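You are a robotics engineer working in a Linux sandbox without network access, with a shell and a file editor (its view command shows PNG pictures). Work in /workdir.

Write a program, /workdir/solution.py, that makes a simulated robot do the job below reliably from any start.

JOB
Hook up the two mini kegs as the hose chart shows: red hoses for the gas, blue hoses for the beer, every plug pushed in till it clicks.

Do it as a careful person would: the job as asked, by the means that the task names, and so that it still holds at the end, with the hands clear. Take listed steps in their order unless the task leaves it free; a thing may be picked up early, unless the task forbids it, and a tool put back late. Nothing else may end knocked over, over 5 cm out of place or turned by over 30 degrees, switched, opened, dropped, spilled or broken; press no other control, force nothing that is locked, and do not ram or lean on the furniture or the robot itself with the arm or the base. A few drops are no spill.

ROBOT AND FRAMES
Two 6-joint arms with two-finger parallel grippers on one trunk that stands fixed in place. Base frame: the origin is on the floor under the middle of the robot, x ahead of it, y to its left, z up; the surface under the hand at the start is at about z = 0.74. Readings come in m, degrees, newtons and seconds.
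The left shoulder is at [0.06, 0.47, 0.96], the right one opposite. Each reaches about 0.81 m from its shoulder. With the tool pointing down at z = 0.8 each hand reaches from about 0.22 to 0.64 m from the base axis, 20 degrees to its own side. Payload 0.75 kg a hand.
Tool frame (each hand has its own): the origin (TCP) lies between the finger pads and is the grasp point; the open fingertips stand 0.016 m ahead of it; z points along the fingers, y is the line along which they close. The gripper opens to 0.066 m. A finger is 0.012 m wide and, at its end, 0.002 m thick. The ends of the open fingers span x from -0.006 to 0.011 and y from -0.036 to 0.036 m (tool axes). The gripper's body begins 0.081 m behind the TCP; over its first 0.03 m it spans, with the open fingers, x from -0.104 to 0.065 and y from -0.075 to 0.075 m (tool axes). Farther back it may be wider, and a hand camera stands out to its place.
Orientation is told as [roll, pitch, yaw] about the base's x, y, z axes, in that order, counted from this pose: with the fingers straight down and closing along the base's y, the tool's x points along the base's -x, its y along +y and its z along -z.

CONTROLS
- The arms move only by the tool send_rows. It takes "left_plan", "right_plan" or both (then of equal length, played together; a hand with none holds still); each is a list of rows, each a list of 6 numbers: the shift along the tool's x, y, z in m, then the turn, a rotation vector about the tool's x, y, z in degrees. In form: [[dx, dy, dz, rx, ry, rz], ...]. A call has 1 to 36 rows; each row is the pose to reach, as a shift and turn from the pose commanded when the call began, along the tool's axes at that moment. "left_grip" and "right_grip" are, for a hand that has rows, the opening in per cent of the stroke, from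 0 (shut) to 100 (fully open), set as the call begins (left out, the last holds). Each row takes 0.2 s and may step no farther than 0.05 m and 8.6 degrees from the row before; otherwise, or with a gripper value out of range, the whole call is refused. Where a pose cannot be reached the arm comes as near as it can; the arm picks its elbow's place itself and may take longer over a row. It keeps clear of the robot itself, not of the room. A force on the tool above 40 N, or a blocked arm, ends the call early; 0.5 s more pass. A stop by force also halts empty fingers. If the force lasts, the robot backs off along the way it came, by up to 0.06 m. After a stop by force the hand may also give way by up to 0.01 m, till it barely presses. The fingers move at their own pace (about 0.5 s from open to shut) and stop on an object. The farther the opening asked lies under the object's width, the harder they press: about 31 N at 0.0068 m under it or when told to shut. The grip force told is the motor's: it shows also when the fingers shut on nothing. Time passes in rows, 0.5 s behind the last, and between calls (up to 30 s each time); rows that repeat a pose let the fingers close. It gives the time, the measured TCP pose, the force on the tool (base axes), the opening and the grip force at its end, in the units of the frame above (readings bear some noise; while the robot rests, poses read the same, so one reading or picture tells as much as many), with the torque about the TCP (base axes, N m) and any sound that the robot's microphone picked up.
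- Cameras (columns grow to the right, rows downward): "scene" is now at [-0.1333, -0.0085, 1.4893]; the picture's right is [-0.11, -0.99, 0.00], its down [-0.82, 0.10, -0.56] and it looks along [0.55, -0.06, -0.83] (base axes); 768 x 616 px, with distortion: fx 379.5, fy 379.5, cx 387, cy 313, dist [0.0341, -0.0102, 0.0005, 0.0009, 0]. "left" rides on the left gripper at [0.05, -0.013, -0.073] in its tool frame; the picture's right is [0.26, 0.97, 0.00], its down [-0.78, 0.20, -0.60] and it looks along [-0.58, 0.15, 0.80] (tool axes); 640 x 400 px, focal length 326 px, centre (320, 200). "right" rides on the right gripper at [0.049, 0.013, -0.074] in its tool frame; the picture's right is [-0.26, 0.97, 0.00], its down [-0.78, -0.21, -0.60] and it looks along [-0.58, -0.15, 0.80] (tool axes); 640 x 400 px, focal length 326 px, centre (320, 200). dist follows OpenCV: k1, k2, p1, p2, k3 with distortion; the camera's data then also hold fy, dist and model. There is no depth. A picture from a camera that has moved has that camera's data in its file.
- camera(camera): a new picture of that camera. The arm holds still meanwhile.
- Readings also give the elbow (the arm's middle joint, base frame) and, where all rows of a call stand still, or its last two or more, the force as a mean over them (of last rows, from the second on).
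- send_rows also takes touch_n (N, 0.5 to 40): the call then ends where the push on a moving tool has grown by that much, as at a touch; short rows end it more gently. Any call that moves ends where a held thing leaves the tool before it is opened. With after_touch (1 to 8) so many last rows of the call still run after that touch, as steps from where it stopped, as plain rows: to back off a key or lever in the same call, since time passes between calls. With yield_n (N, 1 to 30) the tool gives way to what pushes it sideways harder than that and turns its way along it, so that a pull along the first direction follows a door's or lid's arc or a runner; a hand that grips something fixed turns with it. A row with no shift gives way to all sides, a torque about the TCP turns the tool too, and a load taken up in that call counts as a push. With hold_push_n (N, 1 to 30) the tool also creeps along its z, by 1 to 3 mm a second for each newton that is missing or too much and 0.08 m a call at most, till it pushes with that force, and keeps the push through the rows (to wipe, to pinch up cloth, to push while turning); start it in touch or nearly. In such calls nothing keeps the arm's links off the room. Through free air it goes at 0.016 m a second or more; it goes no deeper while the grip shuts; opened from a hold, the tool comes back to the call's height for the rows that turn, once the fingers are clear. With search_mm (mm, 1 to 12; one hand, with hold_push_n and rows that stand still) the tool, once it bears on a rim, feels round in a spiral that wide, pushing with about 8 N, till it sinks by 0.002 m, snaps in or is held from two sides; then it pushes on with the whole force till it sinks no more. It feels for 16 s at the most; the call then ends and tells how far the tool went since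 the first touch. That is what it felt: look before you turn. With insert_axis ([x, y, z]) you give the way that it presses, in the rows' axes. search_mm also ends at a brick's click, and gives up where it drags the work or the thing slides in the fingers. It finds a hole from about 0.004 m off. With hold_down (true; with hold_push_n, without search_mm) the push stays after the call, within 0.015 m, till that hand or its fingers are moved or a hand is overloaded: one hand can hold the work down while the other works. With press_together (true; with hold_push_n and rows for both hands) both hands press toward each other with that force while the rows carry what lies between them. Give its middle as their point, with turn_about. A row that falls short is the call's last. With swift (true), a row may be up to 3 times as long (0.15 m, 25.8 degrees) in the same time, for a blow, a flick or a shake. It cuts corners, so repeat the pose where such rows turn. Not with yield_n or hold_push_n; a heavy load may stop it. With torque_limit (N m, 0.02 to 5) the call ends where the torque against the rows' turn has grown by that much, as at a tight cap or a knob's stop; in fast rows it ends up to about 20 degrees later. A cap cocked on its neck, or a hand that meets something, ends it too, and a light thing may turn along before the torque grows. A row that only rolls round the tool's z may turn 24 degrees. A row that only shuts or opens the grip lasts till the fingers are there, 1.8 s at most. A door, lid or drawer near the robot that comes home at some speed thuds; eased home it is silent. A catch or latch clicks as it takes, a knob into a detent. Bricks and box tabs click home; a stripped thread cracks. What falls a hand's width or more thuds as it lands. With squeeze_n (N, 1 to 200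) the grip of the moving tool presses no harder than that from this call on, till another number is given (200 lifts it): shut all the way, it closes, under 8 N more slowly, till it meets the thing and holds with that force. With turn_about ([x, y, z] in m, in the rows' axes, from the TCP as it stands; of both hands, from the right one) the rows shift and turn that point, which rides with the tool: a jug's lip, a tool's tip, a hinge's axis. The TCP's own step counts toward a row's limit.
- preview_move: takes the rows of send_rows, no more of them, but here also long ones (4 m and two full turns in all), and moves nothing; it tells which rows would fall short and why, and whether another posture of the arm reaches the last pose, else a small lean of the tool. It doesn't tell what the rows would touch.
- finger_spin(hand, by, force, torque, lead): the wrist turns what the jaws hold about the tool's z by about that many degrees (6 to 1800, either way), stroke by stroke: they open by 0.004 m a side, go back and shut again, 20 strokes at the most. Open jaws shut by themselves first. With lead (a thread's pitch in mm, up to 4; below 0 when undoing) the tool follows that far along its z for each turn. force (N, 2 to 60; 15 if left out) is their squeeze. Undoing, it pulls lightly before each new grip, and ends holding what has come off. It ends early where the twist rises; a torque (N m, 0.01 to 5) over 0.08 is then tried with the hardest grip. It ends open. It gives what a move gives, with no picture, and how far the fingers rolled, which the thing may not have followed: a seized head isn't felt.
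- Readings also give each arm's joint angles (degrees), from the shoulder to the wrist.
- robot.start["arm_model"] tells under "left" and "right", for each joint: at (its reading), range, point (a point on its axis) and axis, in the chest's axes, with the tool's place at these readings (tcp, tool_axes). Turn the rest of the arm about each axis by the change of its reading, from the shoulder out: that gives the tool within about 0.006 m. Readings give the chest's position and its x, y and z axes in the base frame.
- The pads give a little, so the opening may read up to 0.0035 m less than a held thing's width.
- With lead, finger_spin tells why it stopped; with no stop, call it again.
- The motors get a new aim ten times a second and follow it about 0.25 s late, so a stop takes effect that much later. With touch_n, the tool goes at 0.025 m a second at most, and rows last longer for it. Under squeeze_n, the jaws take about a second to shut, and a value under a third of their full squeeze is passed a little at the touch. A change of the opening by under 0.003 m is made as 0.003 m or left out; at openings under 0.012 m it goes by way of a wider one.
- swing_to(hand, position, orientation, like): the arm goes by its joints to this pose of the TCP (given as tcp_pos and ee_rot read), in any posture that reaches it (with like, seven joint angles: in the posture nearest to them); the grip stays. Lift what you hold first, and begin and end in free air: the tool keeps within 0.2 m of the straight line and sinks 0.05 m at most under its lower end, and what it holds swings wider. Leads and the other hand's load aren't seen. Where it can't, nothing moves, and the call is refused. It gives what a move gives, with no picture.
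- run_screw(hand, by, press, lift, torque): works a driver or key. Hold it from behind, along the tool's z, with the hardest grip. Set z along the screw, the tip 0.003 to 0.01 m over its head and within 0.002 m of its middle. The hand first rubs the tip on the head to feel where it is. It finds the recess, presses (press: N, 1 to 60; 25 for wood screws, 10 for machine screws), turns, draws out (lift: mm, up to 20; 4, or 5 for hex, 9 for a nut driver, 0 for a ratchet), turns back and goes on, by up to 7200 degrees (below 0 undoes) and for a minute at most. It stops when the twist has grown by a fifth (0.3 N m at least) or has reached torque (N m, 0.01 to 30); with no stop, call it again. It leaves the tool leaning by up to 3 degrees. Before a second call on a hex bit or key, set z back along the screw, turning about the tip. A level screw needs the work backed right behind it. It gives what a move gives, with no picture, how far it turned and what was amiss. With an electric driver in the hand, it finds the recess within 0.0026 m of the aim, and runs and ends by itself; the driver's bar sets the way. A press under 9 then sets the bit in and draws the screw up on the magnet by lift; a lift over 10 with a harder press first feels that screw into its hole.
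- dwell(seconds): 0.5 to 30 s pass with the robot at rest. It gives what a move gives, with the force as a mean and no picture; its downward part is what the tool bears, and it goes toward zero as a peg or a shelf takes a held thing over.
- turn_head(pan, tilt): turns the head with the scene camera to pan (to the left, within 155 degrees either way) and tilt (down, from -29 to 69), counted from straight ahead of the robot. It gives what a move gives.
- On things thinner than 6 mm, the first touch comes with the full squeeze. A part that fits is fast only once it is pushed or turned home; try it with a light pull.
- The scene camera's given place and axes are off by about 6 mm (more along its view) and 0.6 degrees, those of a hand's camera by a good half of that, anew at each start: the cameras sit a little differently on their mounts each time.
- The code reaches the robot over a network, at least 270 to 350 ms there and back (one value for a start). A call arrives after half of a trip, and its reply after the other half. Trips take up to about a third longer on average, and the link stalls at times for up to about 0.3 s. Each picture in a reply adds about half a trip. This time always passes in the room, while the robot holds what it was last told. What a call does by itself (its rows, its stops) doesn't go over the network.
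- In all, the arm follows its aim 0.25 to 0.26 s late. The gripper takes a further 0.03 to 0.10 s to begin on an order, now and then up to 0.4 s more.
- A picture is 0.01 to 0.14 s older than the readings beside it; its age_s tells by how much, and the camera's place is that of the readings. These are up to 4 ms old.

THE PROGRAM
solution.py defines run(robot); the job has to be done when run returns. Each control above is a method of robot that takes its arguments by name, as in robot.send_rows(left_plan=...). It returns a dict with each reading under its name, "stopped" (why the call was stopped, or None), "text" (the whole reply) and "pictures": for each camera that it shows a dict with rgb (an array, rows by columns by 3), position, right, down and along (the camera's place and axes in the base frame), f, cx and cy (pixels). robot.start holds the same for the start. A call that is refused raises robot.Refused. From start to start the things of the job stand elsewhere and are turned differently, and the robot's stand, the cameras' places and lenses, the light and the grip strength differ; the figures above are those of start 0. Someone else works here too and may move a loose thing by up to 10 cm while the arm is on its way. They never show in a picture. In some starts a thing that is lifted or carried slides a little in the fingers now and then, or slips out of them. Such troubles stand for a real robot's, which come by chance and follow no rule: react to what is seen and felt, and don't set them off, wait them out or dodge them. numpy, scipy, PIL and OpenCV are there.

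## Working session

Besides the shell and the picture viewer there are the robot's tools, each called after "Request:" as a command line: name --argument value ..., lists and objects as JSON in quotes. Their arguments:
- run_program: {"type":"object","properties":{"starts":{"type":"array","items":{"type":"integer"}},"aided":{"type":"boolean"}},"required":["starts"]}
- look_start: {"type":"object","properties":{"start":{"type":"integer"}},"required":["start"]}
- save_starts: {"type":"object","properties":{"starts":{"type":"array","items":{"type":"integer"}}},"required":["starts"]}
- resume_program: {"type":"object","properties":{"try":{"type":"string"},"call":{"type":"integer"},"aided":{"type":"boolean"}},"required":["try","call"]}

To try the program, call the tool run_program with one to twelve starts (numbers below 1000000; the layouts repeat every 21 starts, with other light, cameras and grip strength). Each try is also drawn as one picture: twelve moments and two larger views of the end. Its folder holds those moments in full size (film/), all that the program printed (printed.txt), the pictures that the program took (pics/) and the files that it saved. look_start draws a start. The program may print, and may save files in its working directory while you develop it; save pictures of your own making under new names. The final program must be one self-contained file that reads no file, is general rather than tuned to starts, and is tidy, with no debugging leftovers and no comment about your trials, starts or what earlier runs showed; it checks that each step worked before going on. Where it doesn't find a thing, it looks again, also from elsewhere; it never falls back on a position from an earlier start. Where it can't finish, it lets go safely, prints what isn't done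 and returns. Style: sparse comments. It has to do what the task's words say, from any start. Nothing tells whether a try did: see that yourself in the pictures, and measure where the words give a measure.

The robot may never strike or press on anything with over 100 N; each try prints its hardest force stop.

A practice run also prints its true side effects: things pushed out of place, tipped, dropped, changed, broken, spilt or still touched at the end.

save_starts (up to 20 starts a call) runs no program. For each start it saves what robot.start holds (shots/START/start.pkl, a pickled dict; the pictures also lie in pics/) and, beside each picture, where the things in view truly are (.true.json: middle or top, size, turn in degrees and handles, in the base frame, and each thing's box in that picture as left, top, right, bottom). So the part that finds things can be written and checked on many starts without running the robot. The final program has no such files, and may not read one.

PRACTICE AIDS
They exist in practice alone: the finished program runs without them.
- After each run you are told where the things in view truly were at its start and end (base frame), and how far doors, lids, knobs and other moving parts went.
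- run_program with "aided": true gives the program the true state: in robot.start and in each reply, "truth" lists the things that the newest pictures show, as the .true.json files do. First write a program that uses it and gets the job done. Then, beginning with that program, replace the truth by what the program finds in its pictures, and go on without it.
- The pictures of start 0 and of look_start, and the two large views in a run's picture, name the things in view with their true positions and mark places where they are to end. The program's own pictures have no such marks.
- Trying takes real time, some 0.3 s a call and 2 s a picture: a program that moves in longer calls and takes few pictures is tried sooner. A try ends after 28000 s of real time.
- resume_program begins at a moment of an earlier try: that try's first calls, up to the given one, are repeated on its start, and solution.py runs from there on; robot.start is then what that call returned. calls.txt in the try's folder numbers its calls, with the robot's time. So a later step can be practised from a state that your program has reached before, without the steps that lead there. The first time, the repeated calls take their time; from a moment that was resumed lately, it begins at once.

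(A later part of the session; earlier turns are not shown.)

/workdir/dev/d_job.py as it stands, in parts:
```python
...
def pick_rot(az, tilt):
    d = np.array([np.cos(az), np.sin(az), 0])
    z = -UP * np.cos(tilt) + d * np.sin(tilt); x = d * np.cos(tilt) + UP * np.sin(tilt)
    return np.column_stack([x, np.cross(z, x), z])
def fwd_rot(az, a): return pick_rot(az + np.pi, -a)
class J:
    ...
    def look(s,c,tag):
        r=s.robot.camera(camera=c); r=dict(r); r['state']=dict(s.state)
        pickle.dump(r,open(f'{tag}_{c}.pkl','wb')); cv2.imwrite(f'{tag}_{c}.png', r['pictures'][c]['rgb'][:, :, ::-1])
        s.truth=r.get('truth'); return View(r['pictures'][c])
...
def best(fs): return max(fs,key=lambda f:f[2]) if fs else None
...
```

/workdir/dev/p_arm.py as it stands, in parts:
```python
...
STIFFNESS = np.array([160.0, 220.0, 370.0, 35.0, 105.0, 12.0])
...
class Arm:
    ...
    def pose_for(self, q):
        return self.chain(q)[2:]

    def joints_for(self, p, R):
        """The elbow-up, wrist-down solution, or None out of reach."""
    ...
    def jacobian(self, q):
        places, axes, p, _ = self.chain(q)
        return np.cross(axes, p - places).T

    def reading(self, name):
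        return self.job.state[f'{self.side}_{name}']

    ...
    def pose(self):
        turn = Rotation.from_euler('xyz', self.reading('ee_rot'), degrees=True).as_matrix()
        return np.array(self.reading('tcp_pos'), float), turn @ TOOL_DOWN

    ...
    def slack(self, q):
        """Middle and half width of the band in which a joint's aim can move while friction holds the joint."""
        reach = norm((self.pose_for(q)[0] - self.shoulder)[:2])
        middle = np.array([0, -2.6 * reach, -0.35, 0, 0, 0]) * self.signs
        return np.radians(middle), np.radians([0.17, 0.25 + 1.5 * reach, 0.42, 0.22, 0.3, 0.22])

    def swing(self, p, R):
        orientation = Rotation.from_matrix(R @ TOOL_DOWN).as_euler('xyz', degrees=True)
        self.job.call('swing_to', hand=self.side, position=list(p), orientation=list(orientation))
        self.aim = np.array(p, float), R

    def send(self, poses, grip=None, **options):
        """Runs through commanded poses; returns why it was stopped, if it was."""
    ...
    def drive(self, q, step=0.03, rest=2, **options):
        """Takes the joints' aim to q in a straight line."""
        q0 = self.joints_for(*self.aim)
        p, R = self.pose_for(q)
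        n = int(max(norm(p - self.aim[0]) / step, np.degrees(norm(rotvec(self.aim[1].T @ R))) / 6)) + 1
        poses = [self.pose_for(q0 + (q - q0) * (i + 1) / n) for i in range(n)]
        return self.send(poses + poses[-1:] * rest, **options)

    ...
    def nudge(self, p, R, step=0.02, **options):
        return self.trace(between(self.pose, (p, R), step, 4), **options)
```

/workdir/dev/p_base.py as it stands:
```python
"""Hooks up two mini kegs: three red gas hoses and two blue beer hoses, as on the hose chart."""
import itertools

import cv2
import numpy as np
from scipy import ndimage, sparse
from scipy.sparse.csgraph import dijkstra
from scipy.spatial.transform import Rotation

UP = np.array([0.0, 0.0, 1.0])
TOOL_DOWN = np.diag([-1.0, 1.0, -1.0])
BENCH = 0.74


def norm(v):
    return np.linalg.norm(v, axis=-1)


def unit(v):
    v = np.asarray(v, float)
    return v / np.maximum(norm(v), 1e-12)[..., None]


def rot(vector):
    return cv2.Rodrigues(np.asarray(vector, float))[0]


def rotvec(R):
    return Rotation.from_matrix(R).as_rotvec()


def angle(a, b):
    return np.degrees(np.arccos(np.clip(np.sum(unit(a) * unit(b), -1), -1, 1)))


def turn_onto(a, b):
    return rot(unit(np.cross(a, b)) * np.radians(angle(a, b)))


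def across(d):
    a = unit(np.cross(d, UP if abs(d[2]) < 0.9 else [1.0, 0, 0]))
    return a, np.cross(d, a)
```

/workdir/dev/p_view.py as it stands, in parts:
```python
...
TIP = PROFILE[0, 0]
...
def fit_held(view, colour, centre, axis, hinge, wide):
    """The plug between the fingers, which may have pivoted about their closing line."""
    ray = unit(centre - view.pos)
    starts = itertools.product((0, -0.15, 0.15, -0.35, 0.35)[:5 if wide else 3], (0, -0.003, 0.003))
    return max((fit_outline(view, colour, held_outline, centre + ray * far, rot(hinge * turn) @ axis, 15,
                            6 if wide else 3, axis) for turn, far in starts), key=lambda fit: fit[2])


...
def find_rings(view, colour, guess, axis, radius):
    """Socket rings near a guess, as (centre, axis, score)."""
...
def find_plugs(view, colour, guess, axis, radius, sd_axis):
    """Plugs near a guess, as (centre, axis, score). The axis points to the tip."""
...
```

View /workdir/start0/pics/000_scene.png

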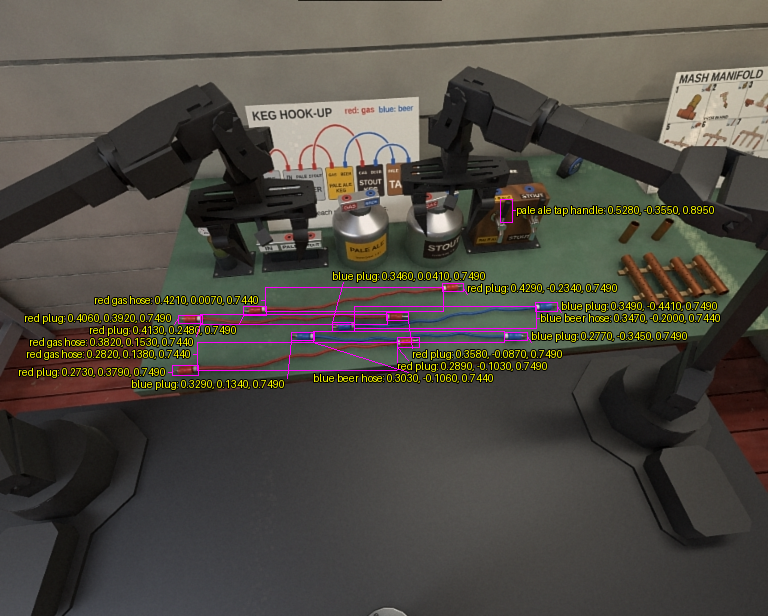

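```bash
cd /workdir; ls runs runs/018_start0 | head -80; cat runs/018_start0/printed.txt | head -60; cat shots/0/pics/*scene*.true.json | head -c 5000
```

```text
runs:
002_start1
003_start0
004_start0
005_start0
006_start0
006_start1
007_start0
008_start0
009_start0
009_start12
009_start8
010_start0
011_start0
012_start0
013_start0
014_start0
015_start0
016_start0
017_start0
018_start0

runs/018_start0:
calls.txt
film
film.png
pics
preda_left.pkl
preda_left.png
predb_left.pkl
predb_left.png
predc_left.pkl
predc_left.png
printed.txt
r00_left.pkl
r00_left.png
r01_left.pkl
r01_left.png
r0h0_left.pkl
r0h0_left.png
r0h1_left.pkl
r0h1_left.png
r0h2_left.pkl
r0h2_left.png
r0h3_left.pkl
r0h3_left.png
r0h4_left.pkl
r0h4_left.png
r0h5_left.pkl
r0h5_left.png
r0h6_left.pkl
r0h6_left.png
r0h7_left.pkl
r0h7_left.png
r0p0_left.pkl
r0p0_left.png
r0p1_left.pkl
r0p1_left.png
r0p2_left.pkl
r0p2_left.png
r0p3_left.pkl
r0p3_left.png
r0p4_left.pkl
r0p4_left.png
r0p5_left.pkl
r0p5_left.png
r0p6_left.pkl
r0p6_left.png
r0p7_left.pkl
r0p7_left.png
r0u1_left.pkl
r0u1_left.png
r0u2_left.pkl
r0u2_left.png
r0u3_left.pkl
r0u3_left.png
r0u4_left.pkl
r0u4_left.png
r0u5_left.pkl
r0u5_left.png
r0 (0, 0, 0) pre [0.1 0.6 1.9] end [ 1.   0.3 -0.2] --  Fz 10.4 pitch 32.7 0.87 1 [([0.571, 0.208, 0.846], 3)] 7
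r0 (1.2, 0, 0) pre [1.4 0.2 0.2] end [ 2.1  0.  -0.3] --  Fz 13.4 pitch 33.1 0.85 1 [([0.572, 0.208, 0.846], 2)] 7
r0 (-1.2, 0, 0) pre [ 0.3 -0.7  2.7] end [-1.7 -0.3 -6.6] IN  Fz 6.6 pitch 33.2 0.88 1 [([0.569, 0.207, 0.839], 3)] 7
r0 (0, 1.2, 0) pre [-0.2  1.7  1.3] end [-1.9 -0.2 -7.9] IN  Fz 6.0 pitch 42.7 0.87 1 [([0.569, 0.207, 0.838], 1)] 8
r0 (0, -1.2, 0) pre [ 0.4 -0.7  1. ] end [-0.9 -0.  -7.3] IN  Fz 7.8 pitch 43.8 0.84 1 [([0.569, 0.207, 0.838], 2)] 7
r0 (2.2, 0, 0) pre [ 2.6 -0.3  1.5] end [ 3.8 -1.3 -0.1] --  Fz 12.7 pitch 47.3 0.77 1 [([0.573, 0.206, 0.846], 2)] 7
r0 (-2.2, 0, 0) pre [-2.4  0.5  1.6] end [-1.2 -0.1 -4.5] --  Fz 7.0 pitch 47.0 0.76 1 [([0.569, 0.207, 0.84], 4)] 7
r0 (0, 0, 0) pre [-0.7  0.3  0.2] end [-1.3 -0.2 -8.3] IN  Fz 4.5 pitch 51.0 0.75 1 [([0.569, 0.207, 0.838], 2)] 7
Traceback (most recent call last):
  File "solution.py", line 546, in run
    S=dict(ct=ct,dt=dt,sock=np.array(sock),n=UP); trial(j,A,col,S,az,col[0]+str(k)); ct,dt=S['ct'],S['dt']
                                                  ~~~~~^^^^^^^^^^^^^^^^^^^^^^^^^^^^
  File "solution.py", line 518, in trial
    A.nudge(*pose_at(S,R,0.012*UP)); see(j,A,colour,S,tag+'1')
    ~~~~~~~^^^^^^^^^^^^^^^^^^^^^^^^
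  File "solution.py", line 444, in nudge
    return self.trace(between(self.pose, (p, R), step, 4), **options)
           ~~~~~~~~~~^^^^^^^^^^^^^^^^^^^^^^^^^^^^^^^^^^^^^^^^^^^^^^^^
  File "solution.py", line 436, in trace
    middle, half = self.slack(goal)
                   ~~~~~~~~~~^^^^^^
  File "solution.py", line 397, in slack
    reach = norm((self.pose_for(q)[0] - self.shoulder)[:2])
                  ~~~~~~~~~~~~~^^^
  File "solution.py", line 362, in pose_for
    return self.chain(q)[2:]
           ~~~~~~~~~~^^^
  File "solution.py", line 348, in chain
    a = (q - self.zero) * self.signs
         ~~^~~~~~~~~~~
TypeError: unsupported operand type(s) for -: 'NoneType' and 'float'
{"time_s": 0.0, "things": [{"name": "red gas hose", "centre": [0.421, 0.007, 0.744], "corners": [[0.414, 0.223, 0.749], [0.429, -0.209, 0.749], [0.429, -0.209, 0.749], [0.414, 0.223, 0.749]], "top_z": 0.749, "box": [265, 287, 443, 311]}, {"name": "red plug", "centre": [0.413, 0.248, 0.749], "size": [0.018, 0.018, 0.048], "yaw": -180.0, "tilt": 90, "foot_top_z": [0.74, 0.758], "box": [243, 306, 266, 315]}, {"name": "red plug", "centre": [0.429, -0.234, 0.749], "size": [0.018, 0.018, 0.048], "yaw": -179.0, "tilt": 90, "foot_top_z": [0.74, 0.758], "box": [442, 283, 463, 291]}, {"name": "red gas hose", "centre": [0.382, 0.153, 0.744], "corners": [[0.361, -0.063, 0.749], [0.361, -0.063, 0.749], [0.404, 0.367, 0.749], [0.404, 0.367, 0.749]], "top_z": 0.749, "box": [200, 314, 387, 324]}, {"name": "red plug", "centre": [0.406, 0.392, 0.749], "size": [0.018, 0.018, 0.048], "yaw": 173.0, "tilt": 90, "foot_top_z": [0.74, 0.758], "box": [178, 315, 202, 323]}, {"name": "red plug", "centre": [0.358, -0.087, 0.749], "size": [0.018, 0.018, 0.048], "yaw": 173.0, "tilt": 90, "foot_top_z": [0.74, 0.758],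 "box": [386, 312, 408, 320]}, {"name": "red gas hose", "centre": [0.282, 0.138, 0.744], "corners": [[0.274, 0.354, 0.749], [0.289, -0.078, 0.749], [0.289, -0.078, 0.749], [0.274, 0.354, 0.749]], "top_z": 0.749, "box": [197, 342, 397, 370]}, {"name": "red plug", "centre": [0.273, 0.379, 0.749], "size": [0.018, 0.018, 0.048], "yaw": 176.0, "tilt": 90, "foot_top_z": [0.74, 0.758], "box": [172, 365, 198, 375]}, {"name": "red plug", "centre": [0.289, -0.103, 0.749], "size": [0.018, 0.018, 0.048], "yaw": 175.0, "tilt": 90, "foot_top_z": [0.74, 0.758], "box": [397, 337, 419, 347]}, {"name": "blue beer hose", "centre": [0.303, -0.106, 0.744], "corners": [[0.28, -0.32, 0.749], [0.28, -0.32, 0.749], [0.327, 0.109, 0.749], [0.327, 0.109, 0.749]], "top_z": 0.749, "box": [313, 331, 504, 342]}, {"name": "blue plug", "centre": [0.329, 0.134, 0.749], "size": [0.018, 0.018, 0.048], "yaw": 168.0, "tilt": 90, "foot_top_z": [0.74, 0.758], "box": [291, 332, 314, 340]}, {"name": "blue plug", "centre": [0.277, -0.345, 0.749], "size": [0.018, 0.018, 0.048], "yaw": 171.0, "tilt": 90, "foot_top_z": [0.74, 0.758], "box": [504, 332, 527, 340]}, {"name": "blue beer hose", "centre": [0.347, -0.2, 0.744], "corners": [[0.346, 0.016, 0.749], [0.349, -0.416, 0.749], [0.349, -0.416, 0.749], [0.346, 0.016, 0.749]], "top_z": 0.749, "box": [354, 306, 536, 328]}, {"name": "blue plug", "centre": [0.346, 0.041, 0.749], "size": [0.018, 0.018, 0.048], "yaw": -180.0, "tilt": 90, "foot_top_z": [0.74, 0.758], "box": [332, 322, 354, 331]}, {"name": "blue plug", "centre": [0.349, -0.441, 0.749], "size": [0.018, 0.018, 0.048], "yaw": -180.0, "tilt": 90, "foot_top_z": [0.74, 0.758], "box": [535, 302, 557, 311]}, {"name": "pale ale tap handle", "centre": [0.528, -0.355, 0.895], "moves": "turns", "axis": [0.0, -1.0, 0.0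], "pivot": [0.528, -0.355, 0.858], "now": 0.0, "shut_open": [0.0, 35.0], "box": [500, 199, 512, 222]}]}
```

```bash
cd /workdir; ls runs/009_start0 runs/009_start0/pics runs/017_start0 runs/016_start0 runs/015_start0 | head -150 | tr '\n' ' '; cat dev/mont.py; cat dev/t6.py; cat dev/t1.py; cat dev/geo.py
```

```text
runs/009_start0: calls.txt film film.png p00_left.pkl p00_left.png p01_left.pkl p01_left.png p02_left.pkl p02_left.png p03_left.pkl p03_left.png p04_left.pkl p04_left.png p05_left.pkl p05_left.png p06_left.pkl p06_left.png p07_left.pkl p07_left.png p08_left.pkl p08_left.png p09_left.pkl p09_left.png p10_left.pkl p10_left.png pics printed.txt s_scene.pkl s_scene.png solution.py  runs/009_start0/pics: 000_left.json 000_left.png 000_right.json 000_right.png 000_scene.json 000_scene.png 003_scene.json 003_scene.png 005_left.json 005_left.png 007_left.json 007_left.png 010_left.json 010_left.png 013_left.json 013_left.png 016_left.json 016_left.png 018_left.json 018_left.png 022_left.json 022_left.png 024_left.json 024_left.png 026_left.json 026_left.png 030_left.json 030_left.png 032_left.json 032_left.png  runs/015_start0: a0_left.pkl a0_left.png a1_left.pkl a1_left.png a2_left.pkl a2_left.png a3_left.pkl a3_left.png aback_left.pkl aback_left.png afree_left.pkl afree_left.png ag14_0_left.pkl ag14_0_left.png ag22_0_left.pkl ag22_0_left.png ag22_3_left.pkl ag22_3_left.png ag28_0_left.pkl ag28_0_left.png ag28_4_left.pkl ag28_4_left.png ag32_5_left.pkl ag32_5_left.png aloose_left.pkl aloose_left.png aon2_left.pkl aon2_left.png aon_left.pkl aon_left.png aover_left.pkl aover_left.png ap_left.pkl ap_left.png as_left.pkl as_left.png ashut_left.pkl ashut_left.png b0_left.pkl b0_left.png b1_left.pkl b1_left.png b2_left.pkl b2_left.png b3_left.pkl b3_left.png bback_left.pkl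 bback_left.png bfree_left.pkl bfree_left.png bg14_0_left.pkl bg14_0_left.png bg22_0_left.pkl bg22_0_left.png bg22_3_left.pkl bg22_3_left.png bloose_left.pkl bloose_left.png bon2_left.pkl bon2_left.png bon_left.pkl bon_left.png bover_left.pkl bover_left.png bp_left.pkl bp_left.png bs_left.pkl bs_left.png bshut_left.pkl bshut_left.png c0_right.pkl c0_right.png c1_right.pkl c1_right.png c2_right.pkl c2_right.png c3_right.pkl c3_right.png calls.txt cfree_right.pkl cfree_right.png cloose_right.pkl cloose_right.png cp_right.pkl cp_right.png import sys,cv2,numpy as np
# mont.py out cols scale files...
out,cols,sc=sys.argv[1],int(sys.argv[2]),float(sys.argv[3])
ims=[]
for f in sys.argv[4:]:
    crop=None
    if '@' in f: f,c=f.split('@'); crop=[int(v) for v in c.split(',')]
    im=cv2.imread(f)
    if crop: im=im[crop[1]:crop[3],crop[0]:crop[2]]
    im=cv2.resize(im,None,fx=sc,fy=sc,interpolation=cv2.INTER_CUBIC if sc>1 else cv2.INTER_AREA)
    cv2.putText(im,f.split('/')[-1][:-4],(3,12),0,0.45,(0,255,255),1)
    ims.append(im)
H=max(i.shape[0] for i in ims);W=max(i.shape[1] for i in ims)
ims=[np.pad(i,((0,H-i.shape[0]),(0,W-i.shape[1]),(0,0))) for i in ims]
while len(ims)%cols: ims.append(ims[0]*0)
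cv2.imwrite(out,np.vstack([np.hstack(ims[i:i+cols]) for i in range(0,len(ims),cols)]))
exec(open('t1.py').read().split("if __name__")[0])
import glob
def rd(f):
    r=pickle.load(open(f,'rb')); cam=list(r['pictures'])[0]; v=View(r['pictures'][cam]); S=r['state']
    return r,cam,v,np.array(S[cam+'_tcp_pos']),Rotation.from_euler('xyz',S[cam+'_ee_rot'],degrees=True).as_matrix()@TOOL_DOWN
if __name__=='__main__':
  ims=[]
  for run,t,col in (('015_start0','pac_left','red'),('015_start0','a3_left','red'),('015_start0','pcc_right','blue'),('015_start0','c3_right','blue'),('014_start0','d3_right','blue'),('014_start0','b3_left','red')):
    r,cam,v,p,R=rd(f'../runs/{run}/{t}.pkl')
    ct=np.array([0.003,-0.004 if cam=='left' else 0.002,0.008]); dt=unit([0.86,0.01,0.51])
    fs=[]; t0=time.time()
    for k in (-0.3,0,0.3): fs.append(fit_outline(v,col,held_outline,p+R@ct,R@rot([0,k,0])@dt,15,8))
    t0=time.time()-t0
    for c,d,s in fs: print(t,((c-p)@R*1000).round(1),(d@R).round(3),round(s,2),round(t0,2))
    c,d,s=max(fs,key=lambda f:f[2])
    ims.append(draw(v,held_outline(v,c,d)[0],c+0.004*d,(56,110),4))
  cv2.imwrite('../v/m.png',cv2.resize(np.vstack([np.hstack(ims[:3]),np.hstack(ims[3:])]),None,fx=0.75,fy=0.75,interpolation=cv2.INTER_AREA))
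exec(open('p_base.py').read()+open('p_view.py').read())
import pickle,time
np.set_printoptions(precision=4, suppress=True, linewidth=160)
def ld(f): return View(list(pickle.load(open('../runs/'+f+'.pkl','rb'))['pictures'].values())[0])
def draw(v,pts,c,half=(60,75),sc=3):
    uv=v.project(pts);c=np.round(v.project(c)).astype(int)
    im=np.pad(v.rgb,((200,200),(200,200),(0,0)))[c[1]-half[1]+200:c[1]+half[1]+200,c[0]-half[0]+200:c[0]+half[0]+200,::-1].astype(np.uint8)
    im=cv2.resize(im,None,fx=sc,fy=sc,interpolation=cv2.INTER_CUBIC)
    for p in (uv-c+half+0.5)*sc-0.5: cv2.circle(im,tuple(np.round(p).astype(int)),1,(0,255,255),-1)
    return im
if __name__=='__main__':
  ims=[]
  for f,uv,Z,d in (('004_start0/a_left',(303,160),0.135,(0,1,0)),('004_start0/b_left',(312,200),0.11,(0,1,0)),('005_start0/d_left',(310,175),0.098,(0,1,0)),('005_start0/h_left',(310,175),0.098,(0,0,-1))):
    v=ld(f); c=v.pos+v.rays(uv)*Z; d=np.array(d,float); t=time.time()
    c,d,s=fit_outline(v,'red',plug_outline,c,d,(10,6,4,2,2,2),d,20)
    print(f,c,d,s,(c-v.pos)@v.R,d@v.R,time.time()-t)
    p,n=plug_outline(v,c,d); ims.append(draw(v,np.vstack([p,c+TIP*d,c-0.0202*d]),c,(50,110)))
  v=ld('005_start0/h_left'); c=v.pos+v.rays((355,46))*0.12
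  c,d,s=fit_outline(v,'red',ring_outline,c,UP,(6,4,2,2,2),UP,10); print(c,d,s)
  ims.append(draw(v,ring_outline(v,c,d)[0],c,(50,110)))
  cv2.imwrite('../v/m.png',np.hstack(ims))
import numpy as np, cv2, pickle
np.set_printoptions(precision=4, suppress=True, linewidth=160)
def camR(p): return np.column_stack([p['right'],p['down'],p['along']])
def K(p): return np.array([[p['f'],0,p['cx']],[0,p.get('fy',p['f']),p['cy']],[0,0,1.]])
def ray(p,uv):
    n=cv2.undistortPoints(np.array(uv,float).reshape(-1,1,2),K(p),np.array(p.get('dist',np.zeros(5)),float)).reshape(-1,2)
    d=np.c_[n,np.ones(len(n))]@camR(p).T
    return d/np.linalg.norm(d,axis=1)[:,None]
def proj(p,X):
    X=(np.array(X,float).reshape(-1,3)-p['position'])@camR(p)
    return cv2.projectPoints(X,np.zeros(3),np.zeros(3),K(p),np.array(p.get('dist',np.zeros(5)),float))[0].reshape(-1,2)
def onz(p,uv,z):
    d=ray(p,uv); return p['position']+d*((z-p['position'][2])/d[:,2])[:,None]
def tri(obs):
    A=0;b=0
    for p,uv in obs:
        d=ray(p,uv)[0];M=np.eye(3)-np.outer(d,d);A=A+M;b=b+M@p['position']
    X=np.linalg.solve(A,b); return X,[np.round(proj(p,X)[0]-uv,1) for p,uv in obs]
def ld(f):
    r=pickle.load(open(f,'rb')); return list(r['pictures'].values())[0]
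```

```bash
cd /workdir; ls runs/*/*scene.png; python3 dev/mont.py v/m.png 2 1.7 runs/009_start0/s_scene.png@140,90,620,400 runs/009_start8/s_scene.png@140,90,620,400 runs/009_start12/s_scene.png@140,90,620,400 runs/014_start0/sd_scene.png@140,90,620,400
```

```text
runs/003_start0/a_scene.png
runs/003_start0/c_scene.png
runs/004_start0/f_scene.png
runs/004_start0/g_scene.png
runs/004_start0/h_scene.png
runs/005_start0/f_scene.png
runs/005_start0/g_scene.png
runs/005_start0/h_scene.png
runs/007_start0/a_scene.png
runs/007_start0/b_scene.png
runs/008_start0/s1_scene.png
runs/008_start0/s2_scene.png
runs/009_start0/s_scene.png
runs/009_start12/s_scene.png
runs/009_start8/s_scene.png
runs/010_start0/s_scene.png
runs/011_start0/s1_scene.png
runs/011_start0/s2_scene.png
runs/012_start0/sa_scene.png
runs/012_start0/sb_scene.png
runs/012_start0/sc_scene.png
runs/012_start0/sd_scene.png
runs/014_start0/sa_scene.png
runs/014_start0/sb_scene.png
runs/014_start0/sc_scene.png
runs/014_start0/sd_scene.png
runs/015_start0/sa_scene.png
runs/015_start0/sb_scene.png
```

View /workdir/v/m.png

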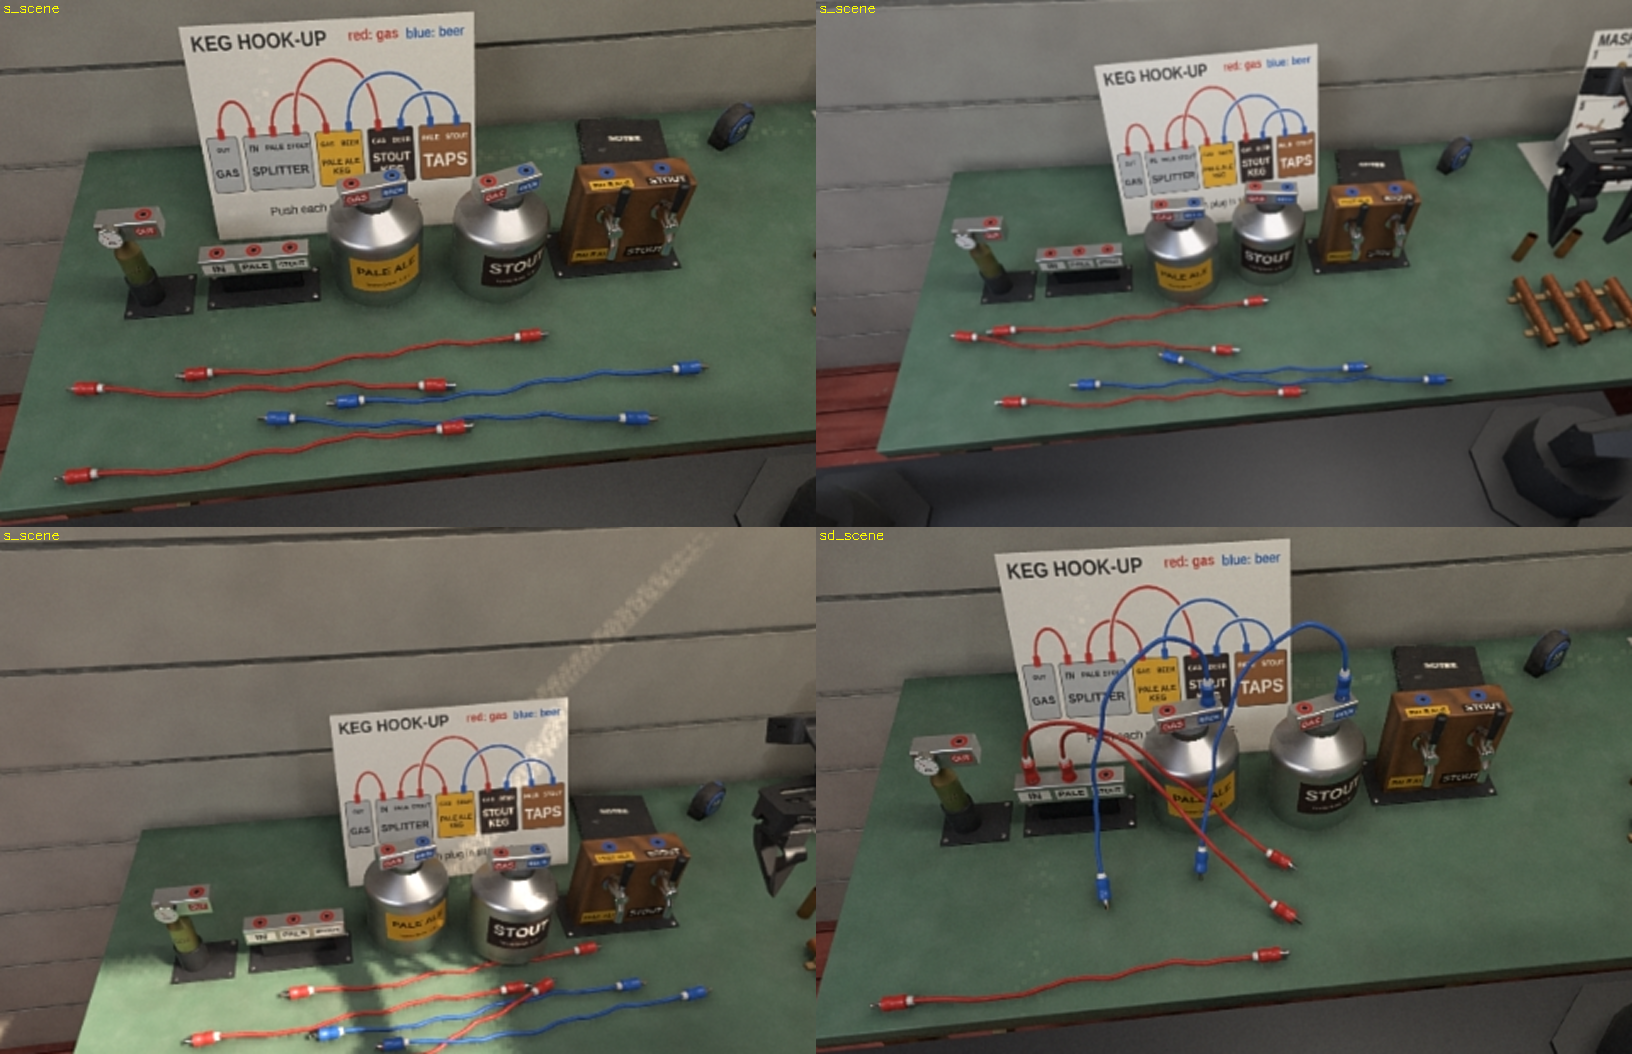

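```bash
cd /workdir/dev; cat > t10.py <<'E'
exec(open('p_base.py').read()+open('p_view.py').read()+open('p_arm.py').read()+open('d_job.py').read())
class Rb: pass
def mk(n):
    r=Rb(); r.start=pickle.load(open(f'../shots/{n}/start.pkl','rb')); return J(r)
if __name__=='__main__':
  j=mk(0)
  for A in (j.L,j.R): print(np.degrees(A.range).T, np.degrees(A.zero),A.signs,A.shoulder,A.lengths)
  import json,glob
  for n in range(20):
    T=json.load(open(glob.glob(f'../shots/{n}/pics/*scene*.true.json')[0]))['things']; j=mk(n)
    print(n,[t['centre'] for t in T if 'handle' in t['name']],j.robot.start['chest position'],j.robot.start['head pan, tilt'], 'x',min(t['centre'][0] for t in T if 'plug' in t['name']),max(t['centre'][0] for t in T if 'plug' in t['name']),'y',min(t['centre'][1] for t in T if 'plug' in t['name']),max(t['centre'][1] for t in T if 'plug' in t['name']))
  A=j.L
  for azd in (90,135,180,225,270):
    print('az',azd)
    for x in (0.5,0.45,0.4,0.35,0.3,0.25):
        s=''
        for y in np.arange(0.6,-0.31,-0.05):
            q=A.joints_for(np.array([x,y,0.756]),pick_rot(np.radians(azd),np.radians(36)))
            s+='  .' if q is None else ('  #' if ((q>A.range[:,0])&(q<A.range[:,1])).all() else '  %d'%(1+np.argmin((q>A.range[:,0])&(q<A.range[:,1]))))
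        print(x,s)
  print('   ',''.join('%3d'%round(y*100) for y in np.arange(0.6,-0.31,-0.05)))
E
python3 t10.py
```

```text
[[-175. -104.    2. -175. -105. -175.]
 [ 175.   70.  178.  175.  126.  175.]] [-0.0015 78.7793 11.2066  0.0422  0.0309 -0.0381] [-1.  1.  1. -1.  1. -1.] [0.0601 0.4699 0.9601] (np.float64(0.30584219787334777), np.float64(0.30000779989860266), np.float64(0.19971206773753056))
[[-175. -104.    2. -175. -105. -175.]
 [ 175.   70.  178.  175.  126.  175.]] [-0.0059 78.7783 11.2159  0.0353  0.0383 -0.0464] [1. 1. 1. 1. 1. 1.] [ 0.0601 -0.4701  0.9601] (np.float64(0.3058788812585791), np.float64(0.2999943166128318), np.float64(0.19970783660137123))
0 [[0.528, -0.355, 0.895]] [0.0001, -0.0001, 0.9601] [-6.6, 56.1] x 0.273 0.429 y -0.441 0.392
1 [[0.478, -0.355, 0.895]] [-0.0001, -0.0001, 0.96] [-6.7, 54.3] x 0.23 0.443 y -0.479 0.356
2 [[0.528, -0.305, 0.895]] [0.0, -0.0001, 0.96] [-1.8, 42.6] x 0.29 0.498 y -0.42 0.33
3 [[0.478, -0.355, 0.895]] [-0.0, -0.0001, 0.9599] [-8.2, 63.6] x 0.236 0.437 y -0.474 0.362
4 [[0.528, -0.305, 0.895]] [0.0, 0.0002, 0.9599] [-2.9, 49.7] x 0.275 0.499 y -0.37 0.366
5 [] [-0.0, -0.0, 0.9598] [-5.1, 50.8] x 0.272 0.472 y -0.444 0.346
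6 [[0.528, -0.305, 0.895]] [-0.0001, -0.0001, 0.9599] [-1.5, 50.6] x 0.282 0.515 y -0.398 0.351
7 [] [-0.0001, 0.0001, 0.9599] [1.7, 54.3] x 0.275 0.487 y -0.408 0.382
8 [[0.528, -0.305, 0.895]] [0.0001, 0.0, 0.96] [-6.8, 59.4] x 0.269 0.478 y -0.412 0.426
9 [[0.528, -0.205, 0.895]] [0.0, 0.0001, 0.96] [4.3, 48.2] x 0.293 0.49 y -0.269 0.487
10 [] [-0.0001, 0.0001, 0.9603] [8.7, 53.1] x 0.347 0.472 y -0.363 0.419
11 [[0.528, -0.255, 0.895]] [-0.0, 0.0, 0.9601] [4.8, 56.9] x 0.343 0.493 y -0.391 0.473
12 [[0.478, -0.405, 0.895]] [-0.0002, 0.0001, 0.96] [-6.9, 46.3] x 0.255 0.459 y -0.507 0.247
13 [[0.528, -0.405, 0.895]] [-0.0001, 0.0001, 0.9598] [0.2, 44.2] x 0.298 0.489 y -0.453 0.322
14 [] [-0.0, -0.0001, 0.96] [-0.2, 43.3] x 0.223 0.455 y -0.346 0.328
15 [[0.478, -0.355, 0.895]] [-0.0002, 0.0, 0.96] [-4.7, 61.4] x 0.27 0.422 y -0.475 0.37
16 [[0.528, -0.305, 0.895]] [-0.0002, 0.0001, 0.9602] [-0.2, 52.8] x 0.297 0.464 y -0.379 0.416
17 [] [0.0, 0.0, 0.9601] [3.1, 54.9] x 0.268 0.522 y -0.325 0.442
18 [[0.528, -0.355, 0.895]] [-0.0002, -0.0001, 0.9599] [5.5, 59.0] x 0.275 0.478 y -0.411 0.285
19 [[0.478, -0.355, 0.895]] [0.0001, 0.0, 0.96] [0.6, 59.1] x 0.245 0.45 y -0.468 0.388
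az 90
0.5   #  #  #  #  #  #  #  #  #  .  .  .  .  .  .  .  .  .  .
0.45   #  #  #  #  #  #  #  #  #  #  .  .  .  .  .  .  .  .  .
0.4   #  #  #  #  #  #  #  #  #  #  2  .  .  .  .  .  .  .  .
0.35   #  #  #  #  #  #  #  #  #  #  #  .  .  .  .  .  .  .  .
0.3   #  #  #  #  #  #  #  #  #  #  #  #  .  .  .  .  .  .  .
0.25   #  #  #  #  #  #  #  #  #  #  #  #  .  .  .  .  .  .  .
az 135
0.5   #  #  #  #  #  #  #  .  .  .  .  .  .  .  .  .  .  .  .
0.45   #  #  #  #  #  #  #  #  2  .  .  .  .  .  .  .  .  .  .
0.4   #  #  #  #  #  #  #  #  #  #  .  .  .  .  .  .  .  .  .
0.35   #  #  #  #  #  #  #  #  #  #  #  .  .  .  .  .  .  .  .
0.3   #  #  #  #  #  #  #  #  #  #  #  2  .  .  .  .  .  .  .
0.25   #  #  #  #  #  #  #  #  #  #  #  #  .  .  .  .  .  .  .
az 180
0.5   #  #  #  #  #  #  #  2  .  .  .  .  .  .  .  .  .  .  .
0.45   #  #  #  #  #  #  #  #  #  2  .  .  .  .  .  .  .  .  .
0.4   #  #  #  #  #  #  #  #  #  #  #  .  .  .  .  .  .  .  .
0.35   #  #  #  #  #  #  #  #  #  #  #  #  .  .  .  .  .  .  .
0.3   #  #  #  #  #  #  #  #  #  #  #  #  2  .  .  .  .  .  .
0.25   #  #  #  #  #  #  #  #  #  #  #  #  #  2  .  .  .  .  .
az 225
0.5   #  #  #  #  #  #  #  #  #  #  2  .  .  .  .  .  .  .  .
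0.45   #  #  #  #  #  #  #  #  #  #  #  #  .  .  .  .  .  .  .
0.4   #  #  #  #  #  #  #  #  #  #  #  #  #  .  .  .  .  .  .
0.35   #  #  #  #  #  #  #  #  #  #  #  #  #  #  .  .  .  .  .
0.3   #  #  #  #  #  #  #  #  #  #  #  #  #  #  #  .  .  .  .
0.25   #  #  #  #  #  #  #  #  #  #  #  #  #  #  #  2  .  .  .
az 270
0.5   #  #  #  #  #  #  #  #  #  #  #  #  #  2  .  .  .  .  .
0.45   #  #  #  #  #  #  #  #  #  #  #  #  #  #  2  .  .  .  .
0.4   #  #  #  #  #  #  #  #  #  #  #  #  #  #  #  .  .  .  .
0.35   #  #  #  #  #  #  #  #  #  #  #  #  #  #  #  #  .  .  .
0.3   #  #  #  #  #  #  #  #  #  #  #  #  #  #  #  #  2  .  .
0.25   #  #  #  #  #  #  #  #  #  #  #  #  #  #  #  #  #  .  .
     60 55 50 45 40 35 30 25 20 15 10  5  0 -5-10-15-20-25-30
```

```bash
cd /workdir/dev; cat > e10.py <<'E'
def go(A,p,R,**k): return A.drive(A.joints_for(np.array(p,float),R),step=0.04,**k)
def press(A,q,n,F,side=0,turns=1):
    p,R=A.pose_for(q); mid,half=A.slack(q); Jq=A.jacobian(q); dq=A.joints_for(p-0.002*n,R)-q
    base=q+dq+mid+0.5*half*np.clip(dq/np.radians(0.1),-1,1); a,b=across(n)
    th=np.arange(8*turns+1)*np.pi/4; r=side*np.clip(np.minimum(th/th[-1]*1.5,th[::-1]),0,1)
    A.send([A.pose_for(base+Jq.T@(-F*n+s*(np.cos(t)*a+np.sin(t)*b))/STIFFNESS) for t,s in zip(th,r)])
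def see(j,A,colour,S,tag,rad=0.006):
    v=j.look(A.side,tag); p,R=A.pose
    c,d,s=fit_held(v,colour,p+R@S['ct'],R@S['dt'],R[:,1],True); S['ct'],S['dt']=(c-p)@R,d@R
    fs=[f for f in find_rings(v,colour,S['sock'],S['n'],rad) if f[2]>0.5 and norm(f[0]-S['sock'])<rad+0.006]
    if fs: S['sock'],S['n']=best(fs)[:2]
    print('   see',tag,'pitch %.1f'%np.degrees(np.arctan2(S['dt'][2],S['dt'][0])),(S['ct']*1000).round(1),round(s,2),'ring',S['sock'],S['n'],round(best(fs)[2],2) if fs else None)
    return c+TIP*d-S['sock'],s,len(fs)
def pose_at(S,R,off):
    R=turn_onto(R@S['dt'],-S['n'])@R
    return S['sock']+off-R@(S['ct']+TIP*S['dt']),R
def tp(j,p): return [(t['centre'],t['tilt']) for t in j.truth if 'plug' in t['name'] and norm(np.array(t['centre'])-p)<0.035]
def pick(j,A,colour,c,d,tag):
    def grasp(c,d):
        for tilt in (36,30,24,18,12):
            R=pick_rot(np.arctan2(d[1],d[0]),np.radians(tilt)+min(0,np.arcsin(d[2]))*0.7)
            if all(A.joints_for(c+[0,0,h]+0.01*unit(c-A.shoulder),R) is not None for h in (0.01,0.1)): return R,tilt
    R,tilt=grasp(c,d)
    go(A,c+[0,0,0.2],R,grip=55); A.nudge(c+[0,0,0.06],R)
    c,d,s=best(find_plugs(j.look(A.side,tag+'a'),colour,c,d,0.025,15))
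    R,tilt=grasp(c,d); off=R@[0.002,0,0.007]
    A.nudge(c-off+[0,0,0.018],R)
    c,d,s=best(find_plugs(j.look(A.side,tag+'b'),colour,c,d,0.01,10))
    A.nudge(c-off,R,step=0.008)
    A.send([A.aim]*4,grip=0); w=A.reading('grip_width')
    A.nudge(A.pose[0]+[0,0,0.08],R)
    p,R=A.pose; c2,d2,s2=fit_held(j.look(A.side,tag+'c'),colour,p+off,d,R[:,1],True)
    print(tag,'picked',c,d,round(s,2),tilt,w,(c2-p)@R,d2@R,round(s2,2))
    return (c2-p)@R,d2@R
def insert(j,A,colour,S,az,tag):
    R=fwd_rot(az,1.0); fw=np.array([np.cos(az),np.sin(az),0])
    go(A,*pose_at(S,R,-0.15*fw+0.07*UP)); j.look('scene',tag+'s')
    A.nudge(*pose_at(S,R,-0.05*fw+0.025*UP)); see(j,A,colour,S,tag+'0',0.025)
    A.nudge(*pose_at(S,R,0.012*UP)); see(j,A,colour,S,tag+'1')
    n=S['n']; fw=unit(fw-(fw@n)*n); lf=np.cross(n,fw); B=np.array([fw,lf,n])*1000
    for k,(a,b) in enumerate(((-1.2,0),(-2.8,0),(0.4,0),(-1.2,1.5),(-1.2,-1.5))):
        off=(a*fw+b*lf)/1000
        if k: A.nudge(A.pose[0]+n*(0.012-e2[2]/1000),A.pose[1],step=0.003)
        A.nudge(*pose_at(S,R,off+0.007*n),step=0.005); see(j,A,colour,S,tag+'h%d'%k);  A.nudge(*pose_at(S,R,off+0.004*n))
        p,Rr=pose_at(S,R,off); A.nudge(p+0.001*n,Rr); e1=B@(A.pose[0]+A.pose[1]@(S['ct']+TIP*S['dt'])-S['sock'])
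        A.nudge(p-0.002*n,Rr); press(A,A.q,n,10,3.5,3)
        e2=B@(A.pose[0]+A.pose[1]@(S['ct']+TIP*S['dt'])-S['sock']); j.look(A.side,tag+'p%d'%k)
        print(tag,(a,b),'pre',e1.round(1),'end',e2.round(1),'IN ' if e2[2]<-4 else '-- ','Fz',A.reading('wrist_force')[2],tp(j,p))
        if e2[2]<-4: break
    for F in (14,18,22,26):
        press(A,A.joints_for(A.pose[0],Rr),n,F,3,2); h=j.state.get('heard'); j.look(A.side,tag+'f%d'%F)
        print('  ',F,(B@(A.pose[0]-p)).round(1),np.degrees(B@rotvec(A.pose[1]@Rr.T)/1000).round(1),A.reading('wrist_force'),h,tp(j,p))
        if h: break
    A.drive(A.q+A.slack(A.q)[0]); A.send([A.aim]*2,grip=45); A.nudge(A.pose[0]-0.05*fw+0.02*n,A.pose[1])
    j.look(A.side,tag+'back'); go(A,*pose_at(S,R,-0.15*fw+0.07*UP))
def park(j,A): go(A,[0.25,0.45 if A.side=='left' else -0.45,1.1],TOOL_DOWN)
def run(robot):
    j=J(robot); L,R=j.L,j.R
    R.swing([0.25,-0.45,1.1],TOOL_DOWN); L.swing([0.25,0.45,1.1],TOOL_DOWN)
    OUT,IN,SP,SS=[0.565,0.283,0.895],[0.58,0.21,0.822],[0.58,0.158,0.822],[0.58,0.106,0.822]
    plan=[('red',0,(L,OUT,0),(L,IN,-0.2)),('red',1,(L,SP,-0.1),(L,[0.585,0.01,0.92],-0.4)),('red',2,(L,SS,-0.1),(R,[0.54,-0.165,0.92],0.3)),
          ('blue',4,(R,[0.565,-0.04,0.92],0.3),(R,[0.58,-0.342,0.89],-0.4)),('blue',3,(R,[0.56,-0.22,0.92],0),(R,[0.58,-0.422,0.89],0.4))]
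    for k,(col,h,first,second) in enumerate(plan):
        for e,(A,sock,az) in enumerate((first,second)):
            tag='%d%s'%(k,'xy'[e]); j.look('scene',tag+'S'); T=j.truth
            print([(t['name'][:3]+t['name'][-4:],t['centre'],t.get('yaw'),t.get('tilt')) for t in T])
            P=[t for t in T if t['name']==col+' plug' and t['centre'][2]<0.8]
            if e==0:
                c0=[[0.413,0.248],[0.406,0.392],[0.273,0.379],[0.277,-0.345],[0.349,-0.441]][h]
                t=min(P,key=lambda t:norm(np.array(t['centre'][:2])-c0)); away=np.array([0,np.sign(c0[1]),0])
            else:
                i=[i for i,t in enumerate(T) if 'plug' in t['name'] and norm(np.array(t['centre'])-first[1])<0.04][0]
                t=T[i+1] if 'hose' in T[i-1]['name'] else T[i-1]; away=np.array(t['centre'])-first[1]
            a=np.radians(t['yaw']+90); d=np.array([np.cos(a),np.sin(a),0]); d*=np.sign(d@away); tl=np.radians(min(t['tilt'],180-t['tilt'])); d=d*np.sin(tl)-UP*np.cos(tl)
            c=np.array(t['centre'])-0.006*d+([0.01,0.005,0] if A is L else [-0.015,0.01,0]); print(tag,'plug',c,d)
            ct,dt=pick(j,A,col,c,d,tag+'g')
            insert(j,A,col,dict(ct=ct,dt=dt,sock=np.array(sock),n=UP),az,tag); park(j,A)
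    j.look('scene','end')
    print('\n'*30+' '*3000)
E
cat p_base.py p_view.py p_arm.py d_job.py e10.py > ../solution.py
```

```text
(no output)
```

Request:
run_program --starts '[0]' --aided true

```text
start 0: the program crashed; ended at 135 s after 72 calls; force stops 0; side effects: none; picture: runs/019_start0/film.png
truly, at the start (base frame, m): red gas hose middle [0.421, 0.007, 0.744]; red plug middle [0.413, 0.248, 0.749], turned -180.0 degrees; red plug middle [0.429, -0.234, 0.749], turned -179.0 degrees; red gas hose middle [0.382, 0.153, 0.744]; red plug middle [0.406, 0.392, 0.749], turned 173.0 degrees; red plug middle [0.358, -0.087, 0.749], turned 173.0 degrees; red gas hose middle [0.282, 0.138, 0.744]; red plug middle [0.273, 0.379, 0.749], turned 176.0 degrees; red plug middle [0.289, -0.103, 0.749], turned 175.0 degrees; blue beer hose middle [0.303, -0.106, 0.744]; blue plug middle [0.329, 0.134, 0.749], turned 168.0 degrees; blue plug middle [0.277, -0.345, 0.749], turned 171.0 degrees; blue beer hose middle [0.347, -0.2, 0.744]; blue plug middle [0.346, 0.041, 0.749], turned -180.0 degrees; blue plug middle [0.349, -0.441, 0.749], turned -180.0 degrees; pale ale tap handle middle [0.528, -0.355, 0.895], turned to 0.0 degrees (shut 0.0, open 35.0)
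truly, at the end (base frame, m): red gas hose middle [0.555, 0.135, 0.844]; red plug middle [0.528, 0.332, 0.869], turned 18.0 degrees; red plug middle [0.436, -0.012, 0.751], turned 129.0 degrees; red gas hose middle [0.382, 0.153, 0.744]; red plug middle [0.406, 0.392, 0.749], turned 172.0 degrees; red plug middle [0.358, -0.087, 0.749], turned 173.0 degrees; red gas hose middle [0.282, 0.138, 0.744]; red plug middle [0.273, 0.379, 0.749], turned 176.0 degrees; red plug middle [0.289, -0.103, 0.749], turned 175.0 degrees; blue beer hose middle [0.303, -0.106, 0.744]; blue plug middle [0.329, 0.134, 0.749], turned 168.0 degrees; blue plug middle [0.277, -0.345, 0.749], turned 171.0 degrees; blue beer hose middle [0.347, -0.2, 0.744]; blue plug middle [0.346, 0.041, 0.749], turned -180.0 degrees; blue plug middle [0.349, -0.441, 0.749], turned -180.0 degrees; stout tap handle middle [0.528, -0.435, 0.895], turned to 0.0 degrees (shut 0.0, open 35.0)
truly, parts that move: pale ale tap handle turns from 0 (shut) to 35 (open) degrees: 0 at the start, 0 to 0 on the way, 0 at the end; stout tap handle turns from 0 (shut) to 35 (open) degrees: 0 at the start, 0 to 0 on the way, 0 at the end
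None
0x (-1.2, 0) pre [-0.4 -0.3  3.4] end [0.  0.  3.6] --  Fz 10.5 [([0.556, 0.278, 0.924], 1)]
   see 0xh1 pitch 31.7 [ 3.7 -3.9  8.5] 0.86 ring [0.565 0.283 0.895] [0. 0. 1.] None
0x (-2.8, 0) pre [-3.1 -0.5  3.5] end [-2.3 -0.3  3.7] --  Fz 9.2 [([0.554, 0.278, 0.924], 1)]
   see 0xh2 pitch 31.7 [ 3.1 -4.1  8.7] 0.87 ring [0.565 0.283 0.895] [0. 0. 1.] None
0x (0.4, 0) pre [ 0.7 -0.2  4. ] end [ 1.2 -0.2  4.1] --  Fz 12.2 [([0.557, 0.278, 0.924], 1)]
   see 0xh3 pitch 31.7 [ 3.2 -4.   8.7] 0.89 ring [0.565 0.283 0.895] [0. 0. 1.] None
0x (-1.2, 1.5) pre [-0.5  0.8  3.9] end [-0.1  1.   4. ] --  Fz 11.0 [([0.555, 0.279, 0.924], 2)]
   see 0xh4 pitch 31.7 [ 3.  -4.3  8.5] 0.88 ring [0.565 0.283 0.895] [0. 0. 1.] None
0x (-1.2, -1.5) pre [-1.2 -1.6  4. ] end [-0.9 -1.1  4.2] --  Fz 9.9 [([0.555, 0.277, 0.924], 1)]
   14 [-0.7  0.8  3.8] [-0.5  0.   0.3] [0.3, 1.8, 14.1] None [([0.554, 0.277, 0.924], 1)]
   18 [-1.   1.1  3.7] [-0.7 -0.1  0.6] [3.2, 0.3, 19.1] None [([0.554, 0.278, 0.924], 2)]
   22 [-2.2  1.2  2.4] [-0.8  0.3  0.6] [-0.9, 0.9, 22.3] None [([0.552, 0.278, 0.924], 3)]
   26 [-4.3  1.4 -0.1] [-1.2  0.5  0.8] [-1.5, 1.0, 26.8] None [([0.549, 0.278, 0.923], 10)]
[('redhose', [0.555, 0.135, 0.844], None, None), ('redplug', [0.528, 0.332, 0.869], 18.0, 54), ('redplug', [0.436, -0.012, 0.751], 129.0, 79), ('redhose', [0.382, 0.153, 0.744], None, None), ('redplug', [0.406, 0.392, 0.749], 172.0, 90), ('redplug', [0.358, -0.087, 0.749], 173.0, 90), ('redhose', [0.282, 0.138, 0.744], None, None), ('redplug', [0.273, 0.379, 0.749], 176.0, 90), ('redplug', [0.289, -0.103, 0.749], 175.0, 90), ('bluhose', [0.303, -0.106, 0.744], None, None), ('bluplug', [0.329, 0.134, 0.749], 168.0, 90), ('bluplug', [0.277, -0.345, 0.749], 171.0, 90), ('bluhose', [0.347, -0.2, 0.744],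 None, None), ('bluplug', [0.346, 0.041, 0.749], -180.0, 90), ('bluplug', [0.349, -0.441, 0.749], -180.0, 90), ('stondle', [0.528, -0.435, 0.895], None, None)]
Traceback (most recent call last):
  File "solution.py", line 570, in run
    i=[i for i,t in enumerate(T) if 'plug' in t['name'] and norm(np.array(t['centre'])-first[1])<0.04][0]
      ~~~~~~~~~~~~~~~~~~~~~~~~~~~~~~~~~~~~~~~~~~~~~~~~~~~~~~~~~~~~~~~~~~~~~~~~~~~~~~~~~~~~~~~~~~~~~~~~^^^
IndexError: list index out of range
```

```bash
cd /workdir; head -8 runs/019_start0/printed.txt | cut -c1-250; python3 dev/mont.py v/m.png 2 1 runs/019_start0/0x0_left.png runs/019_start0/0x1_left.png runs/019_start0/0xh0_left.png runs/019_start0/0xf26_left.png
```

```text
[('redhose', [0.421, 0.007, 0.744], None, None), ('redplug', [0.413, 0.248, 0.749], -180.0, 90), ('redplug', [0.429, -0.234, 0.749], -179.0, 90), ('redhose', [0.382, 0.153, 0.744], None, None), ('redplug', [0.406, 0.392, 0.749], 173.0, 90), ('redplug
0x plug [0.423 0.247 0.749] [-0.  1. -0.]
0xg picked [0.4109 0.2519 0.753 ] [-0.0475  0.9988  0.0151] 0.82 36 0.0166 [ 0.0027 -0.0029  0.0079] [0.8374 0.044  0.5449] 0.45
   see 0x0 pitch 31.0 [ 3.2 -4.2  8.1] 0.82 ring [0.565 0.283 0.895] [0. 0. 1.] None
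   see 0x1 pitch 31.0 [ 3.3 -4.2  8.5] 0.86 ring [0.565 0.283 0.895] [0. 0. 1.] None
   see 0xh0 pitch 31.9 [ 3.7 -4.2  8.7] 0.87 ring [0.565 0.283 0.895] [0. 0. 1.] None
0x (-1.2, 0) pre [-0.4 -0.3  3.4] end [0.  0.  3.6] --  Fz 10.5 [([0.556, 0.278, 0.924], 1)]
   see 0xh1 pitch 31.7 [ 3.7 -3.9  8.5] 0.86 ring [0.565 0.283 0.895] [0. 0. 1.] None
```

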